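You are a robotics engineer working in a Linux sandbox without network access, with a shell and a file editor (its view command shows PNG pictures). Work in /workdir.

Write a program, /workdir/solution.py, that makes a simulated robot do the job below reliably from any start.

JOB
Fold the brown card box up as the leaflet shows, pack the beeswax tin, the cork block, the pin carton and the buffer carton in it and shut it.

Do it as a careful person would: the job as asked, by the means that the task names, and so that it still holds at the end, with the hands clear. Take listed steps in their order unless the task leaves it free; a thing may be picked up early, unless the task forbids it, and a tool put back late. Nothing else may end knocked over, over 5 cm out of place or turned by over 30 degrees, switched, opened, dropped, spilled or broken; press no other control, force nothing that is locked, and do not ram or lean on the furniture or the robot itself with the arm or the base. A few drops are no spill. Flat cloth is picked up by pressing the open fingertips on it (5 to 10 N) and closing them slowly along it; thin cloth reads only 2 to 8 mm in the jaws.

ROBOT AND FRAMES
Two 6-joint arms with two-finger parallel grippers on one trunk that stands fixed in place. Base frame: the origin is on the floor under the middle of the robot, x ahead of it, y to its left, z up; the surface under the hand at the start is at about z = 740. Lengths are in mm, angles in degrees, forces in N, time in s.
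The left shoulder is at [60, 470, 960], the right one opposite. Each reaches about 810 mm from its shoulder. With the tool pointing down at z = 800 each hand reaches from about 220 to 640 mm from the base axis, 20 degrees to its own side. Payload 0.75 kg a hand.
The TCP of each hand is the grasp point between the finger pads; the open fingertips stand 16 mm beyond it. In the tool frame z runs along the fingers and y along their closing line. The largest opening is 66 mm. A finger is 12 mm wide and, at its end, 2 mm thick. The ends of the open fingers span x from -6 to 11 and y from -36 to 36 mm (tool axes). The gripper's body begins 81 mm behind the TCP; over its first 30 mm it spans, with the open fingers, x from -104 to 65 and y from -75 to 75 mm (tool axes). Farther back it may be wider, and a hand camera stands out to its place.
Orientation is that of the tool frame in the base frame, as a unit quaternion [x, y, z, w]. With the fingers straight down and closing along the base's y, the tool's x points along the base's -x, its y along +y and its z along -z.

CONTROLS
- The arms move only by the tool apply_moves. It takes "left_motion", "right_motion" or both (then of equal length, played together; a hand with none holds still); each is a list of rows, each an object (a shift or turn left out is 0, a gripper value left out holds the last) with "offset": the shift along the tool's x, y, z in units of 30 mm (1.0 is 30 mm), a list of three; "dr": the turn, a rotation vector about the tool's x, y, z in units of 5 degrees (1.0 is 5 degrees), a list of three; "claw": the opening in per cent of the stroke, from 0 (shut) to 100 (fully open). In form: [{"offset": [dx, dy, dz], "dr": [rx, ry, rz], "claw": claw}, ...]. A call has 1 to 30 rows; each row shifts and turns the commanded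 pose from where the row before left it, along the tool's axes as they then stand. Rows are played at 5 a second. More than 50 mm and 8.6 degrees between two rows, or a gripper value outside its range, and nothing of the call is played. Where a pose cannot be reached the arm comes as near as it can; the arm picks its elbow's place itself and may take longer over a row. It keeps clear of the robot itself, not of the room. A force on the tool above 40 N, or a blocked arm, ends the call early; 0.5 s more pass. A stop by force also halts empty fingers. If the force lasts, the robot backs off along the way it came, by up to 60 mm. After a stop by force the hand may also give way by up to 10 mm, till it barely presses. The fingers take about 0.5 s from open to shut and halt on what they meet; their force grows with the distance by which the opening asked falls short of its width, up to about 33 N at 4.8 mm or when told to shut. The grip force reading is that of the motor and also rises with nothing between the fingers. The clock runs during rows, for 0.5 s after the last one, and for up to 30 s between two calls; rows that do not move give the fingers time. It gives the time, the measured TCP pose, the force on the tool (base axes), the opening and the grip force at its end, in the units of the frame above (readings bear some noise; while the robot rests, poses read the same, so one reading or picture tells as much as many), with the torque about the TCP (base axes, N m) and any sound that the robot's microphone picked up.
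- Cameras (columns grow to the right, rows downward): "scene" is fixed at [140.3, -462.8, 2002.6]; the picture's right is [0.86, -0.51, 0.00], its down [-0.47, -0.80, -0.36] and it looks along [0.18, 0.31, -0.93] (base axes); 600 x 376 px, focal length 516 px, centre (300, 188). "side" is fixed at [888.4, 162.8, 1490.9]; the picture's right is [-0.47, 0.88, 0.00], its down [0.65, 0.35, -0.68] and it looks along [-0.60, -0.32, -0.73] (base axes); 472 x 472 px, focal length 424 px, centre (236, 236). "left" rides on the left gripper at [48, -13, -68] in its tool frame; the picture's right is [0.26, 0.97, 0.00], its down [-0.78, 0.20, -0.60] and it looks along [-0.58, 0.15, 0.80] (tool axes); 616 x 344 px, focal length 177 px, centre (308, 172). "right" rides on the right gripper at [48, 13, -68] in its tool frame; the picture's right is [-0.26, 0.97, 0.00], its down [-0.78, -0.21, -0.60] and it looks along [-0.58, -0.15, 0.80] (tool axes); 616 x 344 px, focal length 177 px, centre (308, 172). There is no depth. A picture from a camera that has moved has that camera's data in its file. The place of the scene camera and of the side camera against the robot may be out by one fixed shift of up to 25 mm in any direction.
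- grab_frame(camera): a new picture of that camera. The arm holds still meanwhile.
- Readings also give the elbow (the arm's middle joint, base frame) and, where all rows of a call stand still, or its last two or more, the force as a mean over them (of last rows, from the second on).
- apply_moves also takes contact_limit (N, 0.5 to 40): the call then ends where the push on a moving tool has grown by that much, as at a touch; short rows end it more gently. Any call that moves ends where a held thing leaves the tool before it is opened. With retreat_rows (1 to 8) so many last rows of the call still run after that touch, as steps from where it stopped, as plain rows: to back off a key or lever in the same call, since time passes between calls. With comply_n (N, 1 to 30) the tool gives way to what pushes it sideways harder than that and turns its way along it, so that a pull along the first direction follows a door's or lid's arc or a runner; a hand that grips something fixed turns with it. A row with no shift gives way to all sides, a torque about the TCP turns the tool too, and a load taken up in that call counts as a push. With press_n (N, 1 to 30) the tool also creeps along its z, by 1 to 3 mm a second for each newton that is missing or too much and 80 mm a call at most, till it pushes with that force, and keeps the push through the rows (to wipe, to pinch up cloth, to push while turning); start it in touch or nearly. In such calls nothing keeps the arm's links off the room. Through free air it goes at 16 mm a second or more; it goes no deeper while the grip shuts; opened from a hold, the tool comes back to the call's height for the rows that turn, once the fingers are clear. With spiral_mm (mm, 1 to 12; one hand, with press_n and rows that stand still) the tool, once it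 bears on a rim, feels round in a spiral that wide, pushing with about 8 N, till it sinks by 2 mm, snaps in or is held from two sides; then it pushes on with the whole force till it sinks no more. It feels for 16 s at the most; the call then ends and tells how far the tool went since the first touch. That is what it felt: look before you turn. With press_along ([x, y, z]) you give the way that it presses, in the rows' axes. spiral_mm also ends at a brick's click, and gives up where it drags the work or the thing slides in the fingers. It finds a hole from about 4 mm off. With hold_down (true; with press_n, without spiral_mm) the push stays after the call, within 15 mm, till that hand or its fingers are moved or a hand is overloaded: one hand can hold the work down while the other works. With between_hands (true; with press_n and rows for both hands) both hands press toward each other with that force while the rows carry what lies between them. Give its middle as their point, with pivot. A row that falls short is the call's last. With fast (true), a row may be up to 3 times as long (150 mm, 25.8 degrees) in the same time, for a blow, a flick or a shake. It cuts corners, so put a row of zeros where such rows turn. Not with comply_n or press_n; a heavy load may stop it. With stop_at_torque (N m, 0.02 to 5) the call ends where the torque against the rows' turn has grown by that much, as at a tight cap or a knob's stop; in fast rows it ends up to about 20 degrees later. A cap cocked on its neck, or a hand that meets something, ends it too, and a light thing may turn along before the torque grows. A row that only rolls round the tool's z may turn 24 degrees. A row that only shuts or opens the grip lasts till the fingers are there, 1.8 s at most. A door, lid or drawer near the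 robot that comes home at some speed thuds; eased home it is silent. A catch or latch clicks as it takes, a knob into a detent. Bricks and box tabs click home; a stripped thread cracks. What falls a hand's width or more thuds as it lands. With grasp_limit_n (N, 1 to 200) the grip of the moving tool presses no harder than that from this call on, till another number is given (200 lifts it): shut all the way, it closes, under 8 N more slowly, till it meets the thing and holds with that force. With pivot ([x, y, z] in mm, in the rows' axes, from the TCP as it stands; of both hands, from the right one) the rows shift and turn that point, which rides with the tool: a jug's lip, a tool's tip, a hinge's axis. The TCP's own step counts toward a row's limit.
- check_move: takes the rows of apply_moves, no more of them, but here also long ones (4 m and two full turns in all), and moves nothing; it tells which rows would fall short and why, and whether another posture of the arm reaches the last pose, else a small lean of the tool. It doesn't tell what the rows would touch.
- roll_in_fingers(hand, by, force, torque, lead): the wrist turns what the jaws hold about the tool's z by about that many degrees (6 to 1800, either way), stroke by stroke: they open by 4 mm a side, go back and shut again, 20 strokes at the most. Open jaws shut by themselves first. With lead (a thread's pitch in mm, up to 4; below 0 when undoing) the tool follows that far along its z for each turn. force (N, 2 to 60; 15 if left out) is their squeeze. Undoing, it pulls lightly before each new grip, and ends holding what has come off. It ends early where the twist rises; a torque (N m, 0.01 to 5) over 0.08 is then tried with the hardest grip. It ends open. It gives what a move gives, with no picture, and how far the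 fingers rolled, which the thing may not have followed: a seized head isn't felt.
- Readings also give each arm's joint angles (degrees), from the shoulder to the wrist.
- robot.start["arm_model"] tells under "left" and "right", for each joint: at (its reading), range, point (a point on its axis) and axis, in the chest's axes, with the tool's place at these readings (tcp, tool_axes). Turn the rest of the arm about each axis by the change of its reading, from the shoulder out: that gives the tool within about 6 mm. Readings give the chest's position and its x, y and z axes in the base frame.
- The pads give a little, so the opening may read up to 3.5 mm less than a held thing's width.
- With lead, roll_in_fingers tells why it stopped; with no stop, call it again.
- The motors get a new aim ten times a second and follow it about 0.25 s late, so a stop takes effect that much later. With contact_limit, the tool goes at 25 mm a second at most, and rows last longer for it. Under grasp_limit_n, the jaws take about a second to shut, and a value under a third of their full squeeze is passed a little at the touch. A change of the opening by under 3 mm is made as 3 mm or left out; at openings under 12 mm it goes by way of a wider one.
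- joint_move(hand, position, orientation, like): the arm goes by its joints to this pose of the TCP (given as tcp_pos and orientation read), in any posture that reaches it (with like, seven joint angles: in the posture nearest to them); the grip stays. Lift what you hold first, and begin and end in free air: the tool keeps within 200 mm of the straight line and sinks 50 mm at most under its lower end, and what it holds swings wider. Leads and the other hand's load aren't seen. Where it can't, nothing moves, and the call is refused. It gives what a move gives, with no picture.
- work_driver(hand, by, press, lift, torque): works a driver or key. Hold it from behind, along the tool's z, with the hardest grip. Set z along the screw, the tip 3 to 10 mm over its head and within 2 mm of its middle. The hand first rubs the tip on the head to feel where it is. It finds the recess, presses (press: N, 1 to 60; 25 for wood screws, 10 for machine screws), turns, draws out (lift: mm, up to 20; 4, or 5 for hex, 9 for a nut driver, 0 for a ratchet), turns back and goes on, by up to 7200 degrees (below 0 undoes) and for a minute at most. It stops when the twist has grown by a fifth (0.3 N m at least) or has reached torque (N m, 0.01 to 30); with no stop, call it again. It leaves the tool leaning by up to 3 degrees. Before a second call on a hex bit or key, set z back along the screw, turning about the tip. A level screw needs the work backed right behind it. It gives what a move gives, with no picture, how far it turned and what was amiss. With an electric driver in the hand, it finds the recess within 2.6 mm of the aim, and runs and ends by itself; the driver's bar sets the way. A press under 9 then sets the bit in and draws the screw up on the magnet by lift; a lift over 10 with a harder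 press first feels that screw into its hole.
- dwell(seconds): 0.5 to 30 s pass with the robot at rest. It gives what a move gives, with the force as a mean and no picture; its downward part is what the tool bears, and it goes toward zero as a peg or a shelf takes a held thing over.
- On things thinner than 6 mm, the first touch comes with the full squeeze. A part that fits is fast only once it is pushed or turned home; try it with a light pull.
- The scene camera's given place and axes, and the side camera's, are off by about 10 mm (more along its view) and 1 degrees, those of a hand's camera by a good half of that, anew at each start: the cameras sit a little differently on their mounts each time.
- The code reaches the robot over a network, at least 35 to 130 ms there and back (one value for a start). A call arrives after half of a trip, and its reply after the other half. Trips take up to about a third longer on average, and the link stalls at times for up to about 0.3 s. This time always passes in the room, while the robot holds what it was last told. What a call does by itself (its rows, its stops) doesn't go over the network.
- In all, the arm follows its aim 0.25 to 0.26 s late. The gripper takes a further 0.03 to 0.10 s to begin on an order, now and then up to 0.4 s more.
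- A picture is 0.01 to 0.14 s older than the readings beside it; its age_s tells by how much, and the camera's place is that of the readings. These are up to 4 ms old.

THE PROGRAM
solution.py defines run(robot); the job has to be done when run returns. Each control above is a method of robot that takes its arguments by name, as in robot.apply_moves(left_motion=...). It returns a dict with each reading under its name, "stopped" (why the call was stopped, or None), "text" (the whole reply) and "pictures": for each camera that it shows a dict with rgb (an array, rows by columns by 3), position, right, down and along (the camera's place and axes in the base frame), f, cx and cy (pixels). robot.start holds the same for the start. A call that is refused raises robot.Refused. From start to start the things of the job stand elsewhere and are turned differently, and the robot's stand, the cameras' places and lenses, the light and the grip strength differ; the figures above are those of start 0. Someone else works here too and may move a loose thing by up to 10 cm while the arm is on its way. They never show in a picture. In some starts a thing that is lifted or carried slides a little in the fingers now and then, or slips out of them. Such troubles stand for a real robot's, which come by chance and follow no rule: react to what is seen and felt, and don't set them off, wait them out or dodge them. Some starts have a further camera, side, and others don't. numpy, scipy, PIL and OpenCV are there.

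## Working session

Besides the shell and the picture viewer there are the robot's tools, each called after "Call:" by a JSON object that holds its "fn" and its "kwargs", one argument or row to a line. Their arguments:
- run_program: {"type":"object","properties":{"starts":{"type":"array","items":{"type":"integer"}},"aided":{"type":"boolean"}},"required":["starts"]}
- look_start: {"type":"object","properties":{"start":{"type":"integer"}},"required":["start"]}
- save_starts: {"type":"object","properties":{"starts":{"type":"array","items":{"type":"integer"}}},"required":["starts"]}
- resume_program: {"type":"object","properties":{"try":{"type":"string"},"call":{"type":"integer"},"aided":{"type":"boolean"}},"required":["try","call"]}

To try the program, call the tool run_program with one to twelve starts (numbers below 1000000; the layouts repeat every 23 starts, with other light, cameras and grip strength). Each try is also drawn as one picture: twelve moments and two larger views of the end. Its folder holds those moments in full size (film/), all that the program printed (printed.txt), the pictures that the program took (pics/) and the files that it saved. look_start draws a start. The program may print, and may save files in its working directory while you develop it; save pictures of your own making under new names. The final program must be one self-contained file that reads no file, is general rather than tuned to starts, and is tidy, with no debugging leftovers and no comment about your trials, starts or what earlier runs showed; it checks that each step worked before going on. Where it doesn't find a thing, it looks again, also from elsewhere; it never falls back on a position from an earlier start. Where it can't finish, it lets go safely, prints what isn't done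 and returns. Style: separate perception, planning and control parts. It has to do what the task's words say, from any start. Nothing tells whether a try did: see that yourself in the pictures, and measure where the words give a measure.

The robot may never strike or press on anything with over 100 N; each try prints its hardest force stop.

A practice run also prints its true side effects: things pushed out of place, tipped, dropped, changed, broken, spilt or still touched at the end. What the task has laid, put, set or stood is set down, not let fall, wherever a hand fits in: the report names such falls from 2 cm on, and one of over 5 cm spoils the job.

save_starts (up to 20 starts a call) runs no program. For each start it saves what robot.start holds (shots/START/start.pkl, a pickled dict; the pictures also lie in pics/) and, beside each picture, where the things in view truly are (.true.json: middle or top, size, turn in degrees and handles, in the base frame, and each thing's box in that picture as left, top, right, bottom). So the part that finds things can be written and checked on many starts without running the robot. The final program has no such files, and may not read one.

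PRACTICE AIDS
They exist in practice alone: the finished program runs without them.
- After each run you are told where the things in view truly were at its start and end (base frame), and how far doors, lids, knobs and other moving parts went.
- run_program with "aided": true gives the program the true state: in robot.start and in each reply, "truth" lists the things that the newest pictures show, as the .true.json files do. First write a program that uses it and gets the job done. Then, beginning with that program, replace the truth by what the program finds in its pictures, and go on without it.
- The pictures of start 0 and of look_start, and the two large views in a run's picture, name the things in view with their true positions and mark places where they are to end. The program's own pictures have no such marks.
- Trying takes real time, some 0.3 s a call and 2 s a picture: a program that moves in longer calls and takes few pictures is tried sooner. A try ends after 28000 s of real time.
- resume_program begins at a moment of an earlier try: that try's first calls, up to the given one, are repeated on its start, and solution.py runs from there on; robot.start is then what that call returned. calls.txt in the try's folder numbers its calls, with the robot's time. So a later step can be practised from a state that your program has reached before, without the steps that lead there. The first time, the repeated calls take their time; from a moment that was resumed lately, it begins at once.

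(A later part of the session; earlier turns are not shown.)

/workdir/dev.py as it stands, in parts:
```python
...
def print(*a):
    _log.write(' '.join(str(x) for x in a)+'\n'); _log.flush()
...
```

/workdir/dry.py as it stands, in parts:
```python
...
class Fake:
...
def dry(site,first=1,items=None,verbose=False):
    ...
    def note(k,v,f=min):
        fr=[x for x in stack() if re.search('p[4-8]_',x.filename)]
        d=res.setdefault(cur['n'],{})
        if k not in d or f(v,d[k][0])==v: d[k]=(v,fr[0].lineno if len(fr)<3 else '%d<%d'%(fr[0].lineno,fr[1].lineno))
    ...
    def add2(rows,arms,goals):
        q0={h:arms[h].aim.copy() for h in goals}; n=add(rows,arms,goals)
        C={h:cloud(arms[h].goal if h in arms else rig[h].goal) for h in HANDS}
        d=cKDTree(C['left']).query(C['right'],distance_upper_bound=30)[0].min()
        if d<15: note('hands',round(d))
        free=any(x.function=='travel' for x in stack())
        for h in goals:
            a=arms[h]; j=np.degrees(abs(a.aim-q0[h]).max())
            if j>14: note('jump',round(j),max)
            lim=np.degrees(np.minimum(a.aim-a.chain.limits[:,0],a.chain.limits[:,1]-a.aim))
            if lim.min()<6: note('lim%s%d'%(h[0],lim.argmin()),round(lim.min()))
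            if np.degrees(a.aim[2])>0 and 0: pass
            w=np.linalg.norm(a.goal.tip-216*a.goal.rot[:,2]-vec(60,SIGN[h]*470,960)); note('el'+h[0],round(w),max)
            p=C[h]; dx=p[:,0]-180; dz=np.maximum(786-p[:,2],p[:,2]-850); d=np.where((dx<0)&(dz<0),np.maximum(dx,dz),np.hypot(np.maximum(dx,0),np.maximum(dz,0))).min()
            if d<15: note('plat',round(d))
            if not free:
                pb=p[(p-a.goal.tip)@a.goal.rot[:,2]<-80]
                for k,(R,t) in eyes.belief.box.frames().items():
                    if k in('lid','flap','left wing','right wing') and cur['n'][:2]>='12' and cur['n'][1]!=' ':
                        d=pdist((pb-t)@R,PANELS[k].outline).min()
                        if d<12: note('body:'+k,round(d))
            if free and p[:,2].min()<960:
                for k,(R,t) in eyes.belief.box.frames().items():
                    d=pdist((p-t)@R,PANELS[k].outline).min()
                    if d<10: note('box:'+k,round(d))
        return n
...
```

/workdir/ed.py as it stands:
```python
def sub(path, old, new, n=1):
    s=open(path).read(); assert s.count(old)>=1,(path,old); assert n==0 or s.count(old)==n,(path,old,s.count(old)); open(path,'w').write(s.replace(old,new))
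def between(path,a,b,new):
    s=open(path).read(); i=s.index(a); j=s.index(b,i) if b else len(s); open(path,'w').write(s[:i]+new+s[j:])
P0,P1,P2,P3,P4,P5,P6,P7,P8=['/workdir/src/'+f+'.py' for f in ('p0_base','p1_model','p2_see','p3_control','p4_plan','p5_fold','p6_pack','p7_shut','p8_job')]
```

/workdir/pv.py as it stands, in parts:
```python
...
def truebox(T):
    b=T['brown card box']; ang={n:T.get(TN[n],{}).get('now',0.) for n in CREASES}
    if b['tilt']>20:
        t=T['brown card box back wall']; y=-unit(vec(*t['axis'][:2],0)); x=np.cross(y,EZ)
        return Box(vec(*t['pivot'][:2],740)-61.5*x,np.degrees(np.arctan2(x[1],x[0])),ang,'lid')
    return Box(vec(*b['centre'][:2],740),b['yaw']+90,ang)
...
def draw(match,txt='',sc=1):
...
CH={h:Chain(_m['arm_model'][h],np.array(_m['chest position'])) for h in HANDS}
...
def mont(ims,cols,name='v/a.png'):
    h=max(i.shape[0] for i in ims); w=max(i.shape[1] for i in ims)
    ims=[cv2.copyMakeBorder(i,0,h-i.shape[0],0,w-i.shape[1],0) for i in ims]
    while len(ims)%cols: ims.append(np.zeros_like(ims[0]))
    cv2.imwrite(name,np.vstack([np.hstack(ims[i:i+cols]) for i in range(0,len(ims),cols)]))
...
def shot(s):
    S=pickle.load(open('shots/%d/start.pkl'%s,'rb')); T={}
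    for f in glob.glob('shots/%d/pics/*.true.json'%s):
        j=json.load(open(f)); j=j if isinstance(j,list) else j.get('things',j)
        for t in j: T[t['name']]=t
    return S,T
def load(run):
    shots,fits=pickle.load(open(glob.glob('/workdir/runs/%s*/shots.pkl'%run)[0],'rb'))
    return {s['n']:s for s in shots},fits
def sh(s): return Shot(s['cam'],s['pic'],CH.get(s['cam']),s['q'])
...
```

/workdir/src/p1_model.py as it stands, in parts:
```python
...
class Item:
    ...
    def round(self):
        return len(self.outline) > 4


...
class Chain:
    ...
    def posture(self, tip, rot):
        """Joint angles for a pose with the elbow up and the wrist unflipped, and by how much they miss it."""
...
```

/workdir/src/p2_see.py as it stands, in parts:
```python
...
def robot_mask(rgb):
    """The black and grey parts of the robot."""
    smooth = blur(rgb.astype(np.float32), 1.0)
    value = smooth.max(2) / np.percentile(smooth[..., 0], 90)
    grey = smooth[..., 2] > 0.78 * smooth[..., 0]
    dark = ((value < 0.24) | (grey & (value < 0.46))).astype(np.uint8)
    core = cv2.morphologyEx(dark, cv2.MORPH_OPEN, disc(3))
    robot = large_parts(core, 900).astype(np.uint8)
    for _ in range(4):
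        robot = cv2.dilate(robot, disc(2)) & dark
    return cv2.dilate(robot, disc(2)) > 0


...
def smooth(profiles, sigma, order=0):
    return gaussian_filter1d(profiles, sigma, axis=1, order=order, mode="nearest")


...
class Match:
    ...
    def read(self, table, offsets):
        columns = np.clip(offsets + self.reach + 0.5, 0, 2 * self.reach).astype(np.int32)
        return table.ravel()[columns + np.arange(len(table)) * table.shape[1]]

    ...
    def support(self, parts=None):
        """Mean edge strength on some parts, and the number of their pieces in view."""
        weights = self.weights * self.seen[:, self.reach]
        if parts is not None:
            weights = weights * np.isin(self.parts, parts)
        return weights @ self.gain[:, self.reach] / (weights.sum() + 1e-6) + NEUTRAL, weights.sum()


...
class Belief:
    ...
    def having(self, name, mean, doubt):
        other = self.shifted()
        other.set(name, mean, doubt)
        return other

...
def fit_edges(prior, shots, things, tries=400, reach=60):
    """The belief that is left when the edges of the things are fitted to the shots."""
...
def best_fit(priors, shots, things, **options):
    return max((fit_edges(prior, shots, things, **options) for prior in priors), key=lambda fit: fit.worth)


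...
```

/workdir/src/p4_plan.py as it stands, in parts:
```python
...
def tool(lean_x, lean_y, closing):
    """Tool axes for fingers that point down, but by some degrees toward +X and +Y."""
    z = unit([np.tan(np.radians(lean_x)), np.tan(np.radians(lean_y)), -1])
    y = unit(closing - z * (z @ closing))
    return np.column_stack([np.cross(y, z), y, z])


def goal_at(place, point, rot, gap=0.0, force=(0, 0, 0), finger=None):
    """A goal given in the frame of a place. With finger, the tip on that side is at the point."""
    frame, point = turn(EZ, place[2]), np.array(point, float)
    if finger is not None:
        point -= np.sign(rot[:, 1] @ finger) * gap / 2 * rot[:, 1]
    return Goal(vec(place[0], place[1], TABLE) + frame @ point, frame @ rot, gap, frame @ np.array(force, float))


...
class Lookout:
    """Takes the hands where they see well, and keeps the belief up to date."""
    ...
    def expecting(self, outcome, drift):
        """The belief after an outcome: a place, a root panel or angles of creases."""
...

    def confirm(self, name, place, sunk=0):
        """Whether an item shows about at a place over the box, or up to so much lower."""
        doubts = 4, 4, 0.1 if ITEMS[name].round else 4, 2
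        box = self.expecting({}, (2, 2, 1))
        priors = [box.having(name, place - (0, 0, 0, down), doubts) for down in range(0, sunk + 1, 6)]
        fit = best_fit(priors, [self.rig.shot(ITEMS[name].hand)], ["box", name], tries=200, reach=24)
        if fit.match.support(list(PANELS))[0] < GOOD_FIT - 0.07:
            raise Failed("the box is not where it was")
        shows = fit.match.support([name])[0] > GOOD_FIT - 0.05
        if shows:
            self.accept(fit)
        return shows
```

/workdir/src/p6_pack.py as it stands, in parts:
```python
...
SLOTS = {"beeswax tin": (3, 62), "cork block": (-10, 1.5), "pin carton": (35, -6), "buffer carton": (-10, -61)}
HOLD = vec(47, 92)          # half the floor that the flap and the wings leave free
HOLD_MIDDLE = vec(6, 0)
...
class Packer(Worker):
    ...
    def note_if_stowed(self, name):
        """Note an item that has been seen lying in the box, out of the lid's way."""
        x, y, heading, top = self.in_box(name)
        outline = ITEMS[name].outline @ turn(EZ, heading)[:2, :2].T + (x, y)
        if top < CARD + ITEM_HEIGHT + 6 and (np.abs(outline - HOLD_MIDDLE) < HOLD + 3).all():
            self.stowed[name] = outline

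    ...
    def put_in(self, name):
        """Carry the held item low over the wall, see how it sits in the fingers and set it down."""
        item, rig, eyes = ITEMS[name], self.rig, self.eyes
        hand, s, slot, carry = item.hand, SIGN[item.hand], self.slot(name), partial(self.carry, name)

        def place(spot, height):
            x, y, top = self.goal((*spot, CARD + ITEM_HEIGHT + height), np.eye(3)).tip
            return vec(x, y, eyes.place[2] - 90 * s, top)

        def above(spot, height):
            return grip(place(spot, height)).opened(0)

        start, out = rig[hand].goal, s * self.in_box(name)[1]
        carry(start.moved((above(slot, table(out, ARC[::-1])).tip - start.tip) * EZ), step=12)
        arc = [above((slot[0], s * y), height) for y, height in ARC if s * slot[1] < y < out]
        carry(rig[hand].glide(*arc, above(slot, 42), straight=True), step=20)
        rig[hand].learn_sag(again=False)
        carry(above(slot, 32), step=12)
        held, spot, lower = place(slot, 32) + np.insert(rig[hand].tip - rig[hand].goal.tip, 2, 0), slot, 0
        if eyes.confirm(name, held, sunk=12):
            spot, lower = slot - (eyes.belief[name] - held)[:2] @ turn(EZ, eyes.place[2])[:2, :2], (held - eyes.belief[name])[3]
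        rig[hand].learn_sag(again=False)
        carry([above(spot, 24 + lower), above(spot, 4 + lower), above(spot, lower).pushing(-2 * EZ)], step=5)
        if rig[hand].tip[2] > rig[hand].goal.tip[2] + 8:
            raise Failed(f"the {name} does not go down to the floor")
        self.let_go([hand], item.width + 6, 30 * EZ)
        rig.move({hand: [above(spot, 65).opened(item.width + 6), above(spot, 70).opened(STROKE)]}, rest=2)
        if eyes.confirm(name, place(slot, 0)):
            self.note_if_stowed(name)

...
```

```bash
cd /workdir && cat > t15.py <<'E'
"""confirm under wrong expectations"""
from pv import *
from p8_job import *
from multiprocessing import Pool
import re as _re
cases=[]
for r in sorted(glob.glob('runs/088_*')+glob.glob('runs/090_start45')):
    S,F=load(r[5:]); L=open(r+'/log.txt').read().split('\n'); name=None;k=0
    for l in L:
        m=_re.match(r'== \d+ pack the (\w+ \w+)',l)
        if m: name=m[1];k=0
        m=_re.match(r'#(\d+) confirm',l)
        if m:
            n=int(m[1]); b=[b for kk,b in F if kk<n][-1]; t=S[n]['T'][name]
            cases.append((r[5:],n,name,t['centre'][2]>760,b,S[n],t))
def variant(v,eyes,name,place,shot,held):
    box=eyes.expecting({}, (2, 2, 1)); rd=ITEMS[name].round
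    if v=='A':
        priors=[box.having(name, place - (0, 0, 0, down), (4,4,.1 if rd else 4,2)) for down in range(0,12*held+1,6)]
        return best_fit(priors,[shot],['box',name],tries=200,reach=24)
    if v=='B':
        priors=[box.having(name, place - (0, y, 0, down), (4,5,.1 if rd else 4,3 if held else 1.5)) for down in ((0,9) if held else (0,)) for y in (0,13,-13)]
        return best_fit(priors,[shot],['box',name],tries=200,reach=24)
    if v=='C':
        return fit_edges(box.having(name, place - (0,0,0,4*held), (5,10,.1 if rd else 4,5 if held else 1.5)),[shot],['box',name],tries=600,reach=50)
def one(a):
    v,i=a; r,n,name,held,b,s,t=cases[i]; eyes=Lookout.__new__(Lookout); eyes.belief=b; shot=sh(s); out=[]
    true=vec(*t['centre'][:2],t['yaw'],t['centre'][2]+9); tb=truebox(s['T'])
    for d in ((0,0,0),(0,15,0),(0,-15,0),(0,8,0))+(((0,0,10),(0,8,8),(0,-8,8)) if held else ((6,0,0),)):
        t0=time.time(); f=variant(v,eyes,name,true+vec(d[0],d[1],0,d[2]),shot,held); e=f.belief[name]-true; e[:2]-=f.belief['box'][:2]-tb.origin[:2]
        out.append((name,held,d,e,f.match.support([name])[0],time.time()-t0,r,n))
    return out
if __name__=='__main__':
  for v in sys.argv[1]:
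    with Pool(2) as p: R=sum(p.map(one,[(v,i) for i in range(0,len(cases),int(sys.argv[2]))]),[])
    print(v,'time %.1f'%np.mean([x[5] for x in R]))
    for held in (True,False):
        for name in ITEMS:
            o=''
            for d in dict.fromkeys(x[2] for x in R if x[1]==held):
                X=[x for x in R if x[:3]==(name,held,d)]; bad=sum(np.linalg.norm(x[3][[0,1,3]])>5.5 and x[4]>.4 for x in X); no=sum(x[4]<=.4 for x in X)
                o+=' %s:%d/%d/%d'%(','.join(map(str,d)),bad,no,len(X))
            X=[x for x in R if x[:2]==(name,held)]
            if X: print('  ',held,name[:4],o,'med',np.median([abs(x[3]) for x in X],0))
E
time OMP_NUM_THREADS=1 python3 t15.py ABC 1
```

```text
A time 0.2
   True bees  0,0,0:2/0/9 0,15,0:1/8/9 0,-15,0:4/1/9 0,8,0:1/2/9 0,0,10:0/0/9 0,8,8:3/1/9 0,-8,8:0/0/9 med [1.1 3.6 0.  1.4]
   True cork  0,0,0:1/0/9 0,15,0:3/6/9 0,-15,0:8/0/9 0,8,0:4/1/9 0,0,10:2/0/9 0,8,8:3/2/9 0,-8,8:2/0/9 med [0.6 4.  0.3 3.2]
   True pin   0,0,0:2/0/9 0,15,0:6/0/9 0,-15,0:3/6/9 0,8,0:3/0/9 0,0,10:1/0/9 0,8,8:2/0/9 0,-8,8:2/0/9 med [0.7 1.7 0.4 1.3]
   True buff  0,0,0:6/0/10 0,15,0:10/0/10 0,-15,0:6/4/10 0,8,0:9/0/10 0,0,10:7/0/10 0,8,8:9/0/10 0,-8,8:9/0/10 med [5.2 7.9 0.5 2.9]
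   False bees  0,0,0:0/0/9 0,15,0:0/9/9 0,-15,0:0/8/9 0,8,0:0/3/9 6,0,0:0/2/9 med [0.6 2.2 0.  1.5]
   False cork  0,0,0:0/0/9 0,15,0:7/1/9 0,-15,0:2/5/9 0,8,0:1/0/9 6,0,0:0/2/9 med [0.3 2.  0.7 1.9]
   False pin   0,0,0:0/0/9 0,15,0:8/0/9 0,-15,0:5/0/9 0,8,0:1/0/9 6,0,0:0/0/9 med [0.5 1.2 0.2 1.4]
   False buff  0,0,0:0/0/10 0,15,0:10/0/10 0,-15,0:8/0/10 0,8,0:5/0/10 6,0,0:0/0/10 med [0.6 4.  0.3 0.5]
B time 0.5
   True bees  0,0,0:1/0/9 0,15,0:0/0/9 0,-15,0:1/0/9 0,8,0:1/0/9 0,0,10:0/0/9 0,8,8:0/0/9 0,-8,8:0/0/9 med [1.  3.4 0.  1. ]
   True cork  0,0,0:1/0/9 0,15,0:1/0/9 0,-15,0:1/0/9 0,8,0:1/0/9 0,0,10:1/0/9 0,8,8:1/0/9 0,-8,8:1/0/9 med [0.2 3.  0.3 2.2]
   True pin   0,0,0:1/0/9 0,15,0:1/0/9 0,-15,0:1/0/9 0,8,0:2/0/9 0,0,10:1/0/9 0,8,8:0/0/9 0,-8,8:1/0/9 med [0.6 1.  0.3 1.2]
   True buff  0,0,0:8/0/10 0,15,0:9/0/10 0,-15,0:4/1/10 0,8,0:7/0/10 0,0,10:10/0/10 0,8,8:7/0/10 0,-8,8:9/0/10 med [5.1 6.  0.5 1.3]
   False bees  0,0,0:0/0/9 0,15,0:0/0/9 0,-15,0:0/0/9 0,8,0:0/0/9 6,0,0:0/2/9 med [0.4 1.6 0.  1.4]
   False cork  0,0,0:0/0/9 0,15,0:0/0/9 0,-15,0:0/0/9 0,8,0:0/0/9 6,0,0:0/1/9 med [0.3 1.5 0.3 1.6]
   False pin   0,0,0:0/0/9 0,15,0:0/0/9 0,-15,0:0/0/9 0,8,0:0/0/9 6,0,0:0/0/9 med [0.5 0.6 0.2 1.1]
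   False buff  0,0,0:0/0/10 0,15,0:1/0/10 0,-15,0:0/0/10 0,8,0:0/0/10 6,0,0:0/0/10 med [0.5 0.6 0.3 0.3]
C time 0.1
   True bees  0,0,0:0/0/9 0,15,0:2/3/9 0,-15,0:1/0/9 0,8,0:0/0/9 0,0,10:1/0/9 0,8,8:0/0/9 0,-8,8:1/0/9 med [1.  3.4 0.  1.2]
   True cork  0,0,0:0/0/9 0,15,0:3/1/9 0,-15,0:2/0/9 0,8,0:2/0/9 0,0,10:0/0/9 0,8,8:2/0/9 0,-8,8:1/0/9 med [0.3 3.2 0.3 2.5]
   True pin   0,0,0:0/0/9 0,15,0:1/0/9 0,-15,0:3/2/9 0,8,0:0/0/9 0,0,10:1/0/9 0,8,8:0/0/9 0,-8,8:2/0/9 med [0.6 1.  0.4 1.2]
   True buff  0,0,0:7/0/10 0,15,0:10/0/10 0,-15,0:6/3/10 0,8,0:10/0/10 0,0,10:10/0/10 0,8,8:10/0/10 0,-8,8:9/0/10 med [ 5.1 13.7  0.6  2.9]
   False bees  0,0,0:0/0/9 0,15,0:0/6/9 0,-15,0:0/3/9 0,8,0:0/1/9 6,0,0:0/2/9 med [0.5 1.8 0.  1.3]
   False cork  0,0,0:0/0/9 0,15,0:0/1/9 0,-15,0:0/0/9 0,8,0:0/0/9 6,0,0:0/1/9 med [0.3 1.6 0.5 1.6]
   False pin   0,0,0:0/0/9 0,15,0:2/0/9 0,-15,0:0/0/9 0,8,0:1/0/9 6,0,0:0/0/9 med [0.6 0.5 0.2 1.1]
   False buff  0,0,0:0/0/10 0,15,0:9/0/10 0,-15,0:0/0/10 0,8,0:3/0/10 6,0,0:0/0/10 med [0.5 0.7 0.3 0.4]
real	3m23.132s
user	6m20.438s
sys	0m1.008s
```

```bash
cd /workdir && cat > t16.py <<'E'
from t15 import *
ims=[]
for i,(r,n,name,held,b,s,t) in enumerate(cases):
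    if held and name.startswith('buf'):
        eyes=Lookout.__new__(Lookout); eyes.belief=b; shot=sh(s)
        true=vec(*t['centre'][:2],t['yaw'],t['centre'][2]+9); tb=truebox(s['T'])
        f=variant('B',eyes,name,true,shot,held)
        print(r,n,true,f.belief[name]-true,f.belief['box']-vec(*tb.origin[:2],tb.heading),np.round(f.match.support([name]),2).tolist(),t['tilt'])
        if len(ims)<4: ims+=draw(f.match,r,1)
mont(ims,2)
E
python3 t16.py; grep -h -A1 "confirm" runs/088_*/log.txt | grep buffer | grep fit | cut -c1-140
```

```text
088_start23 395 [ 336. -107.   90.  796.] [ 3.5  3.3  1.  -0.7] [-2.3  2.3 -0.6] [0.64, 21.52] 0
088_start23 413 [ 335. -101.   90.  791.] [ 3.5 -3.   0.8  1.3] [-1.8  2.6 -0. ] [0.44, 25.44] 0
088_start29 418 [ 336. -144.   86.  793.] [-0.2  0.7  0.1 -3.3] [-5.5 -5.3 -0.8] [0.64, 29.16] 1
088_start31 375 [331. -73. -90. 795.] [ 2.4  5.9  1.3 -2.4] [2.3 1.7 0.2] [0.6, 18.39] 0
088_start33 382 [337. -97.  86. 795.] [-2.   2.   1.2 -0.3] [-9.   0.8 -0.1] [0.66, 18.29] 1
088_start34 438 [340. -49.  91. 793.] [ 2.3 -6.3  0.3  2.5] [-4.8  1.   0.1] [0.64, 21.42] 0
088_start35 420 [ 335. -104.   89.  795.] [ 2.4 -0.7 -0.1 -1.3] [ 2.7 -2.5 -0.5] [0.76, 13.18] 0
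088_start36 401 [ 334. -144.   89.  796.] [ 1.7  9.8 -0.9 -5.3] [-0.2  0.7  0.5] [0.63, 17.65] 0
088_start37 394 [ 337. -162.   88.  794.] [ 2.6 -0.7  0.3 -1.4] [-2.6 -1.9 -0.6] [0.63, 13.85] 0
090_start45 405 [335. -87. -89. 795.] [ -0.  -14.9  -1.3   4.9] [-0.3 -1.1 -0.6] [0.6, 19.03] 0
  fit 56 0.57 183 base (344,-41,0) off(-2.2,2.2,-0.5)  buffer 0.68/17 (-1.2,8.4,0.5,-3.2)
  fit 92 0.66 231 base (343,-40,0) off(-1.6,3.1,0.1)  buffer 0.77/23 (-2.0,4.1,-0.2,-1.1)
  fit 55 0.59 173 base (343,-41,-0) off(-2.0,2.3,-0.1)  buffer 0.63/16 (4.2,4.1,2.4,-1.5)
  fit 88 0.64 241 base (341,-41,-1) off(-0.6,2.7,-0.3)  buffer 0.61/27 (-0.6,6.0,0.8,-2.1)
  fit 53 0.53 193 base (345,-84,-5) off(-6.0,-5.5,-0.8)  buffer 0.62/30 (-0.6,0.2,0.1,-2.6)
  fit 80 0.62 230 base (342,-85,-6) off(-5.5,-5.1,-0.2)  buffer 0.63/38 (-5.5,-1.1,0.0,-2.3)
  fit 47 0.54 170 base (343,-5,0) off(2.5,1.9,0.2)  buffer 0.58/19 (2.7,6.5,1.5,-2.8)
  fit 82 0.58 249 base (343,-5,0) off(2.7,2.0,0.3)  buffer 0.63/40 (2.2,6.2,-0.2,-1.5)
  fit 52 0.56 173 base (344,-35,-4) off(-9.3,0.7,-0.1)  buffer 0.77/13 (-8.1,4.1,0.7,-1.5)
  fit 98 0.67 239 base (343,-35,-4) off(-8.5,0.8,0.6)  buffer 0.78/26 (-8.1,1.7,0.4,-0.8)
  fit 69 0.56 233 base (343,19,2) off(-5.1,0.8,0.1)  buffer 0.53/16 (2.2,6.4,1.2,-1.5)
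  fit 88 0.65 234 base (341,18,0) off(-3.5,0.8,0.5)  buffer 0.78/23 (-2.5,2.5,0.5,-1.2)
  fit 65 0.58 199 base (349,-40,-0) off(2.8,-2.4,-0.5)  buffer 0.77/13 (2.5,-0.1,-0.2,-1.8)
  fit 93 0.65 232 base (348,-40,-0) off(2.4,-2.1,-0.3)  buffer 0.78/28 (3.0,-1.4,0.9,-0.5)
  fit 79 0.62 221 base (345,-81,-1) off(-0.5,0.4,0.5)  buffer 0.68/20 (7.0,6.2,0.1,-2.7)
  fit 88 0.68 225 base (342,-82,-2) off(1.7,1.1,0.6)  buffer 0.68/26 (1.8,3.8,1.5,-2.0)
  fit 70 0.61 196 base (347,-101,-3) off(-2.4,-1.9,-0.6)  buffer 0.75/10 (-3.0,0.7,0.0,-2.3)
  fit 89 0.65 224 base (346,-101,-3) off(-2.2,-1.0,-0.2)  buffer 0.76/27 (-2.2,-0.3,-0.2,-0.3)
```

View /workdir/v/a.png

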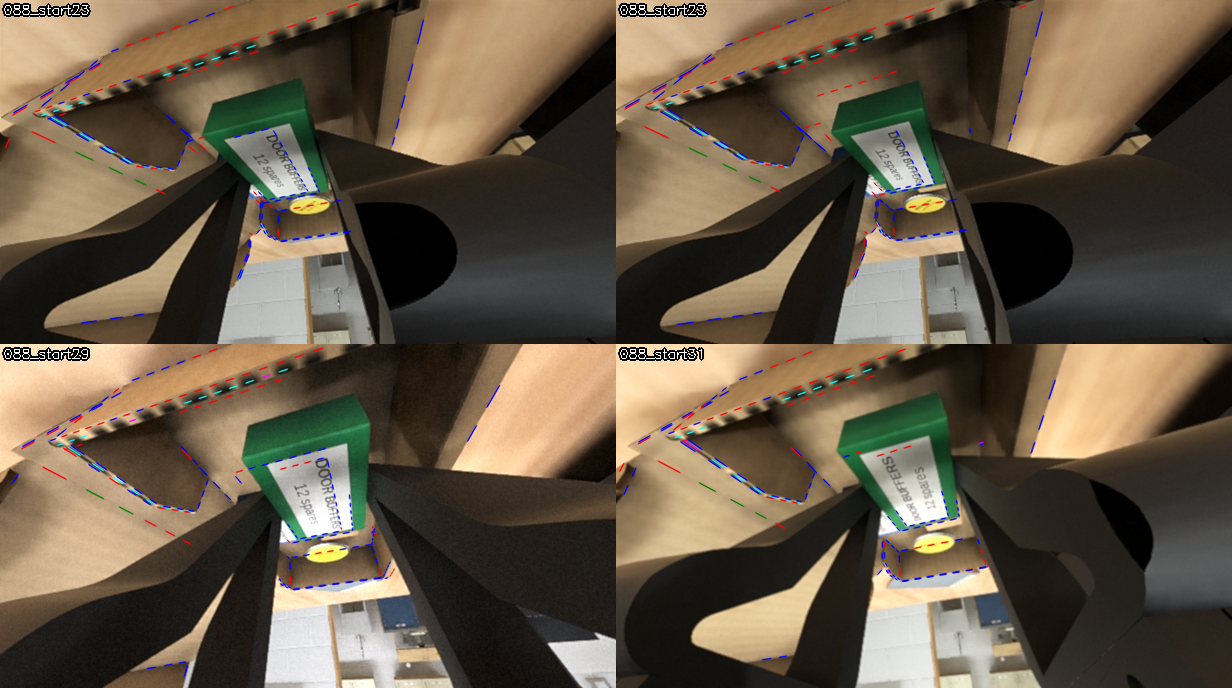

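```bash
cd /workdir && python3 - <<'E'
from ed import *
sub(P2,'''    dark = ((value < 0.24) | (grey & (value < 0.46))).astype(np.uint8)
''','''    vivid = smooth.max(2) > 1.7 * smooth[..., 0] + 12
    dark = (((value < 0.24) | (grey & (value < 0.46))) & ~vivid).astype(np.uint8)
''')
E
python3 t16.py; time OMP_NUM_THREADS=1 python3 t15.py B 1
```

```text
088_start23 395 [ 336. -107.   90.  796.] [-1.9  3.6  0.3 -1.6] [-1.9  2.3 -0.5] [0.67, 44.03] 0
088_start23 413 [ 335. -101.   90.  791.] [-1.4  3.9  0.4 -2.1] [-1.5  2.4 -0. ] [0.73, 37.9] 0
088_start29 418 [ 336. -144.   86.  793.] [-6.3 -3.7 -0.5 -1.1] [-5.2 -5.2 -0.7] [0.68, 43.78] 1
088_start31 375 [331. -73. -90. 795.] [ 2.   2.9  0.3 -1.2] [2.3 1.8 0.2] [0.67, 42.94] 0
088_start33 382 [337. -97.  86. 795.] [-2.1  1.1  0.8  0.2] [-9.1  0.9 -0.1] [0.67, 38.64] 1
088_start34 438 [340. -49.  91. 793.] [-3.2  2.3  0.6 -0.8] [-4.4  0.7  0.1] [0.65, 37.09] 0
088_start35 420 [ 335. -104.   89.  795.] [ 2.4 -1.4  0.2 -1.3] [ 2.7 -2.5 -0.5] [0.67, 40.81] 0
088_start36 401 [ 334. -144.   89.  796.] [ 0.9  2.   0.1 -1.7] [-0.1  0.5  0.5] [0.67, 32.83] 0
088_start37 394 [ 337. -162.   88.  794.] [-3.1 -0.8 -0.4 -1.5] [-2.2 -1.9 -0.6] [0.66, 33.2] 0
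090_start45 405 [335. -87. -89. 795.] [-0.2  0.2 -0.4 -1.7] [-0.3 -1.2 -0.6] [0.68, 32.27] 0
B time 0.5
   True bees  0,0,0:1/0/9 0,15,0:0/0/9 0,-15,0:1/0/9 0,8,0:1/0/9 0,0,10:0/0/9 0,8,8:0/0/9 0,-8,8:0/0/9 med [1.  3.4 0.  1. ]
   True cork  0,0,0:1/0/9 0,15,0:1/0/9 0,-15,0:1/0/9 0,8,0:1/0/9 0,0,10:1/0/9 0,8,8:1/0/9 0,-8,8:1/0/9 med [0.2 3.  0.3 2.2]
   True pin   0,0,0:1/0/9 0,15,0:1/0/9 0,-15,0:1/0/9 0,8,0:0/0/9 0,0,10:1/0/9 0,8,8:0/0/9 0,-8,8:1/0/9 med [0.6 1.  0.4 1.2]
   True buff  0,0,0:1/0/10 0,15,0:1/0/10 0,-15,0:1/0/10 0,8,0:1/0/10 0,0,10:1/0/10 0,8,8:1/0/10 0,-8,8:1/0/10 med [0.6 1.3 0.4 1.4]
   False bees  0,0,0:0/0/9 0,15,0:0/0/9 0,-15,0:0/0/9 0,8,0:0/0/9 6,0,0:0/2/9 med [0.4 1.6 0.  1.4]
   False cork  0,0,0:0/0/9 0,15,0:0/0/9 0,-15,0:0/0/9 0,8,0:0/0/9 6,0,0:0/1/9 med [0.3 1.5 0.3 1.6]
   False pin   0,0,0:0/0/9 0,15,0:0/0/9 0,-15,0:0/0/9 0,8,0:0/0/9 6,0,0:0/0/9 med [0.5 0.6 0.2 1.1]
   False buff  0,0,0:0/0/10 0,15,0:0/0/10 0,-15,0:0/0/10 0,8,0:0/0/10 6,0,0:0/0/10 med [0.4 0.4 0.3 0.3]
real	1m51.781s
user	3m31.769s
sys	0m0.472s
```

View /workdir/v/a.png

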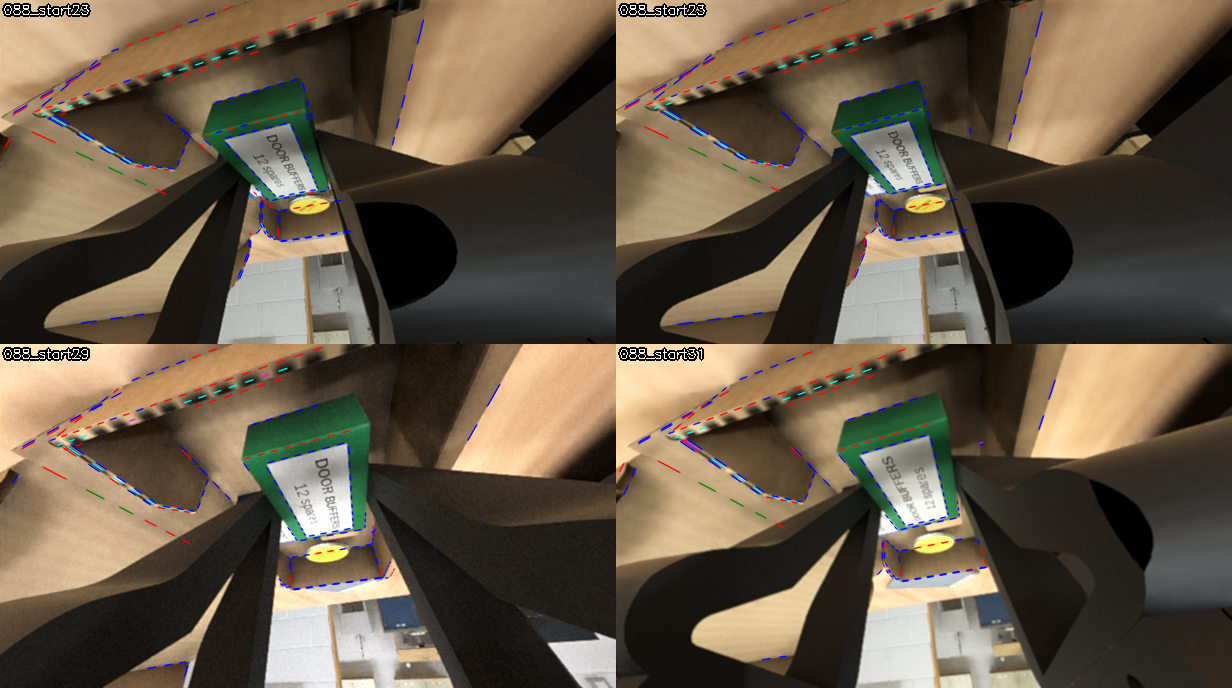

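```bash
cd /workdir && for r in 088_start33 088_start29 088_start34; do grep "FIT\|==" runs/$r/log.txt | sed 's/.*off(/(/; s/) .*/)/; s/ @.*//; s/== //' | tr '\n' ' ' | cut -c1-1300; echo; echo; done
```

```text
0 find the blank 1 calibrate (-6.1,3.3,-1.0) (-7.3,3.7,-0.2) 2 fold the left side up (-8.7,1.1,0.3) 3 fold the right side up (-9.3,1.4,0.2) 4 fold the left front ear in (-8.8,1.5,-0.4) 5 fold the right front ear in (-9.2,1.5,0.3) 6 fold the front wall up (-8.4,0.6,0.6) 7 bend the wall top (-9.7,0.7,-0.2) 8 roll the inner wall in (-9.9,1.4,0.3) 9 fold the left back ear in (-9.2,0.8,-0.1) (-9.3,0.6,0.5) 10 fold the right back ear in (-9.3,1.8,0.1) 11 fold the back wall up (-8.7,1.6,0.1) 12 fold the left wing in (-9.4,0.9,-0.0) 13 fold the right wing in (-9.4,1.4,0.2) 14 set the box on its base (20.6,-2.3,1.3) (-8.6,0.9,0.2) 15 fold the flap (-8.7,0.4,0.5) 16 pack the beeswax tin (-8.7,1.3,0.1) (-9.3,1.3,0.1) 17 pack the cork block (-9.3,1.3,0.1) 18 pack the pin carton (-9.4,1.1,0.1) 19 pack the buffer carton (-8.7,0.8,0.5) 20 shut the lid (-5.1,1.1,0.8) DONE 


0 find the blank 1 calibrate (-3.3,-6.3,0.0) (-4.6,-5.6,-0.3) (-5.1,-5.9,-0.6) (-3.8,-5.7,0.4) 2 fold the left side up (-4.9,-5.0,-0.4) 3 fold the right side up (-5.5,-4.6,-0.8) 4 fold the left front ear in (-5.5,-5.0,-0.4) (-5.3,-5.1,-0.2) 5 fold the right front ear in (-6.0,-5.1,-0.4) 6 fold the front wall up (-5.2,-5.2,-0.7) 7 bend the wall top (-6.3,-6.1,-0.9) 8 roll the inner wall in (-5.7,-5.8,0.0) 9 fold the left back ear in (-6.1,-5.5,-0.3) (-6.2,-4.9,-0.9) 10 fold the right back ear in (-5.9,-5.0,-0.9) 11 fold the back wall up (-6.2,-4.6,-0.7) 12 fold the left wing in (-6.7,-4.4,-0.6) 13 fold the right wing in (-6.0,-4.6,-0.5) 14 set the box on its base (22.5,-6.7,0.2) (-5.7,-5.1,-0.8) 15 fold the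 flap (-5.7,-5.3,-0.6) 16 pack the beeswax tin (-6.1,-5.4,-0.6) (-6.2,-5.7,-0.6) 17 pack the cork block (-5.6,-5.7,-0.6) 18 pack the pin carton (-5.2,-5.6,-0.6) 19 pack the buffer carton (-6.1,-5.9,-0.4) 20 shut the lid (-0.4,-6.1,-0.7) DONE 


0 find the blank 1 calibrate (-3.6,1.6,1.1) (-4.7,1.4,0.2) (-4.4,1.1,1.0) (-4.9,0.8,0.3) 2 fold the left side up (-3.3,-0.2,0.3) (-3.9,0.2,0.8) (-4.5,0.6,0.8) 3 fold the right side up (-4.1,0.5,0.9) (-4.4,0.5,0.6) 4 fold the left front ear in (-4.6,0.3,0.2) 5 fold the right front ear in (-4.6,0.5,0.1) 6 fold the front wall up (-5.2,0.2,0.8) 7 bend the wall top (-4.3,-0.0,0.0) 8 roll the inner wall in (-4.8,0.6,-0.1) 9 fold the left back ear in (-4.2,-0.3,0.5) (-4.9,0.1,0.8) 10 fold the right back ear in (-4.4,-0.2,0.5) 11 fold the back wall up (-4.7,-0.6,0.5) 12 fold the left wing in (-4.5,-0.9,0.4) 13 fold the right wing in (-4.5,-0.2,0.7) 14 set the box on its base (26.8,-4.8,0.6) (-4.0,-0.2,0.2) 15 fold the flap (-4.6,-0.5,0.8) 16 pack the beeswax tin (-4.3,1.0,0.1) (-4.0,0.6,0.1) 17 pack the cork block (-4.1,0.5,0.2) 18 pack the pin carton (-4.1,0.7,0.2) 19 pack the buffer carton (-4.6,0.1,0.2) 20 shut the lid (0.3,1.2,0.5) DONE 
```

```bash
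cd /workdir && cat > t16.py <<'E'
from t15 import *
ims=[]
for i,(r,n,name,held,b,s,t) in enumerate(cases):
    if held and r.endswith('33'):
      for dx in (0,-9):
        eyes=Lookout.__new__(Lookout); eyes.belief=b; shot=sh(s)
        true=vec(*t['centre'][:2],t['yaw'],t['centre'][2]+9); tb=truebox(s['T'])
        f=variant('B',eyes,name,true+vec(dx,0,0,0),shot,held)
        print(r,n,true,f.belief[name]-true,f.belief['box']-vec(*tb.origin[:2],tb.heading),np.round(f.match.support([name]),2).tolist(),round(f.worth))
E
python3 t16.py
```

```text
088_start33 327 [363.  37.  58. 795.] [-8.2 -2.2  0.  -0.6] [-9.3  1.8 -0.3] [0.79, 20.76] 99
088_start33 327 [363.  37.  58. 795.] [-8.9 -2.2  0.  -0.6] [-9.9  1.8 -0.3] [0.79, 20.77] 102
088_start33 345 [344. -31.  86. 793.] [ 1.3 -2.4 -0.8 -2. ] [-9.6  1.3  0.1] [0.5, 23.02] 37
088_start33 345 [344. -31.  86. 793.] [-10.1  -1.7  -0.1  -2.1] [-9.5  1.3  0. ] [0.75, 18.87] 41
088_start33 363 [385. -47. -94. 796.] [-3.1  1.   0.9 -1.3] [-8.8  3.3 -0.3] [0.63, 45.07] 36
088_start33 363 [385. -47. -94. 796.] [-9.   1.3  0.6 -1.3] [-9.   3.3 -0.3] [0.76, 45.25] 42
088_start33 382 [337. -97.  86. 795.] [-2.1  1.1  0.8  0.2] [-9.1  0.9 -0.1] [0.67, 38.64] 62
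088_start33 382 [337. -97.  86. 795.] [-8.3  2.1  0.5 -0.8] [-9.2  0.8 -0.1] [0.69, 37.42] 62
```

```bash
cd /workdir && python3 - <<'E'
from ed import *
between(P4,'''    def confirm(self, name, place, sunk=0):''','''        if fit.match.support(list(PANELS))[0]''','''    def confirm(self, name, place, held=False):
        """Whether an item shows about at a place over the box. It may have slid along or down between the fingers."""
        doubts = 4, 5, 0.1 if ITEMS[name].round else 4, 3 if held else 1.5
        box = self.expecting({}, (2, 2, 1))
        priors = [box.having(name, place - (0, along, 0, down), doubts) for along in (0, 13, -13) for down in {0, 9 * held}]
        fit = best_fit(priors, [self.rig.shot(ITEMS[name].hand)], ["box", name], tries=200, reach=24)
''')
sub(P6,"eyes.confirm(name, held, sunk=12)","eyes.confirm(name, held, held=True)")
sub(P6,"HOLD = vec(47, 92)  ","HOLD = vec(47, 90)  ")
sub(P6,"< HOLD + 3)","< HOLD + (3, 2.5))")
sub('dry.py',"            if np.degrees(a.aim[2])>0 and 0: pass\n","            if np.degrees(a.aim[4])<28: note('q5'+h[0],round(np.degrees(a.aim[4])))\n")
E
tail -16 src/p4_plan.py; python3 dry.py 600 "[(340,-108,-3),(340,18,3)]" 4 | grep -o "^(.*\|^   [0-9]* [a-z ]*\|q5[lr]=[^ ]*" | tr '\n' ' ' | sed 's/   /\n/g' | grep "q5\|^("
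python3 - <<'E'
from pv import *
from p8_job import *
c=CH['right']
for r in (200,230,260,290,320,350):
    o=''
    for z,t in ((755,20),(805,20),(755,10),(805,10),(755,0),(805,0),(910,15),(960,15),(910,0),(960,0),(910,-15)):
        g=goal_at((60+r,-470,0),(0,0,z-740),tool(t,0,EY)); q,m=c.posture(g.tip,g.rot); q=np.degrees(q); o+=' z%d t%d: %.0f(%.0f)'%(z,t,q[4] if abs(q[3])<90 else -q[4],q[2])
    print(r,o)
E
```

```text
                self.spot(name, vec(x, y), half)
        if name not in self.seen:
            raise Failed(f"the {name} cannot be found")

    def confirm(self, name, place, held=False):
        """Whether an item shows about at a place over the box. It may have slid along or down between the fingers."""
        doubts = 4, 5, 0.1 if ITEMS[name].round else 4, 3 if held else 1.5
        box = self.expecting({}, (2, 2, 1))
        priors = [box.having(name, place - (0, along, 0, down), doubts) for along in (0, 13, -13) for down in {0, 9 * held}]
        fit = best_fit(priors, [self.rig.shot(ITEMS[name].hand)], ["box", name], tries=200, reach=24)
        if fit.match.support(list(PANELS))[0] < GOOD_FIT - 0.07:
            raise Failed("the box is not where it was")
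        shows = fit.match.support([name])[0] > GOOD_FIT - 0.05
        if shows:
            self.accept(fit)
        return shows
(340, -108, -3)
 3 fold the right side up jump q5r=27@180
 6 fold the front wall up liml q5r=14@229
 7 bend the wall top liml q5r=17@55
 11 fold the back wall up plat q5r=25@225
 20 shut the lid body q5r=16@100 (340, 18, 3)
 6 fold the front wall up q q5r=22@229
 15 fold the flap plat q5r=27@353
 20 shut the lid body q5r=23@106 
200  z755 t20: -12(167) z805 t20: 11(165) z755 t10: 6(160) z805 t10: 24(158) z755 t0: 21(153) z805 t0: 36(151) z910 t15: 52(150) z960 t15: 64(142) z910 t0: 64(140) z960 t0: 75(133) z910 t-15: 76(132)
230  z755 t20: -8(161) z805 t20: 11(160) z755 t10: 9(154) z805 t10: 24(152) z755 t0: 24(147) z805 t0: 37(145) z910 t15: 49(145) z960 t15: 61(138) z910 t0: 63(135) z960 t0: 74(128) z910 t-15: 76(126)
260  z755 t20: -4(155) z805 t20: 11(154) z755 t10: 12(148) z805 t10: 25(147) z755 t0: 27(140) z805 t0: 38(139) z910 t15: 47(141) z960 t15: 58(134) z910 t0: 62(130) z960 t0: 73(123) z910 t-15: 77(120)
290  z755 t20: -1(149) z805 t20: 13(148) z755 t10: 15(142) z805 t10: 27(141) z755 t0: 30(134) z805 t0: 40(133) z910 t15: 46(136) z960 t15: 57(129) z910 t0: 62(124) z960 t0: 73(118) z910 t-15: 78(113)
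320  z755 t20: 2(143) z805 t20: 14(142) z755 t10: 18(136) z805 t10: 29(134) z755 t0: 33(127) z805 t0: 42(126) z910 t15: 46(130) z960 t15: 56(124) z910 t0: 63(118) z960 t0: 73(112) z910 t-15: 80(107)
350  z755 t20: 6(137) z805 t20: 16(136) z755 t10: 22(129) z805 t10: 31(128) z755 t0: 36(121) z805 t0: 45(119) z910 t15: 46(124) z960 t15: 56(118) z910 t0: 64(112) z960 t0: 74(106) z910 t-15: 82(99)
```

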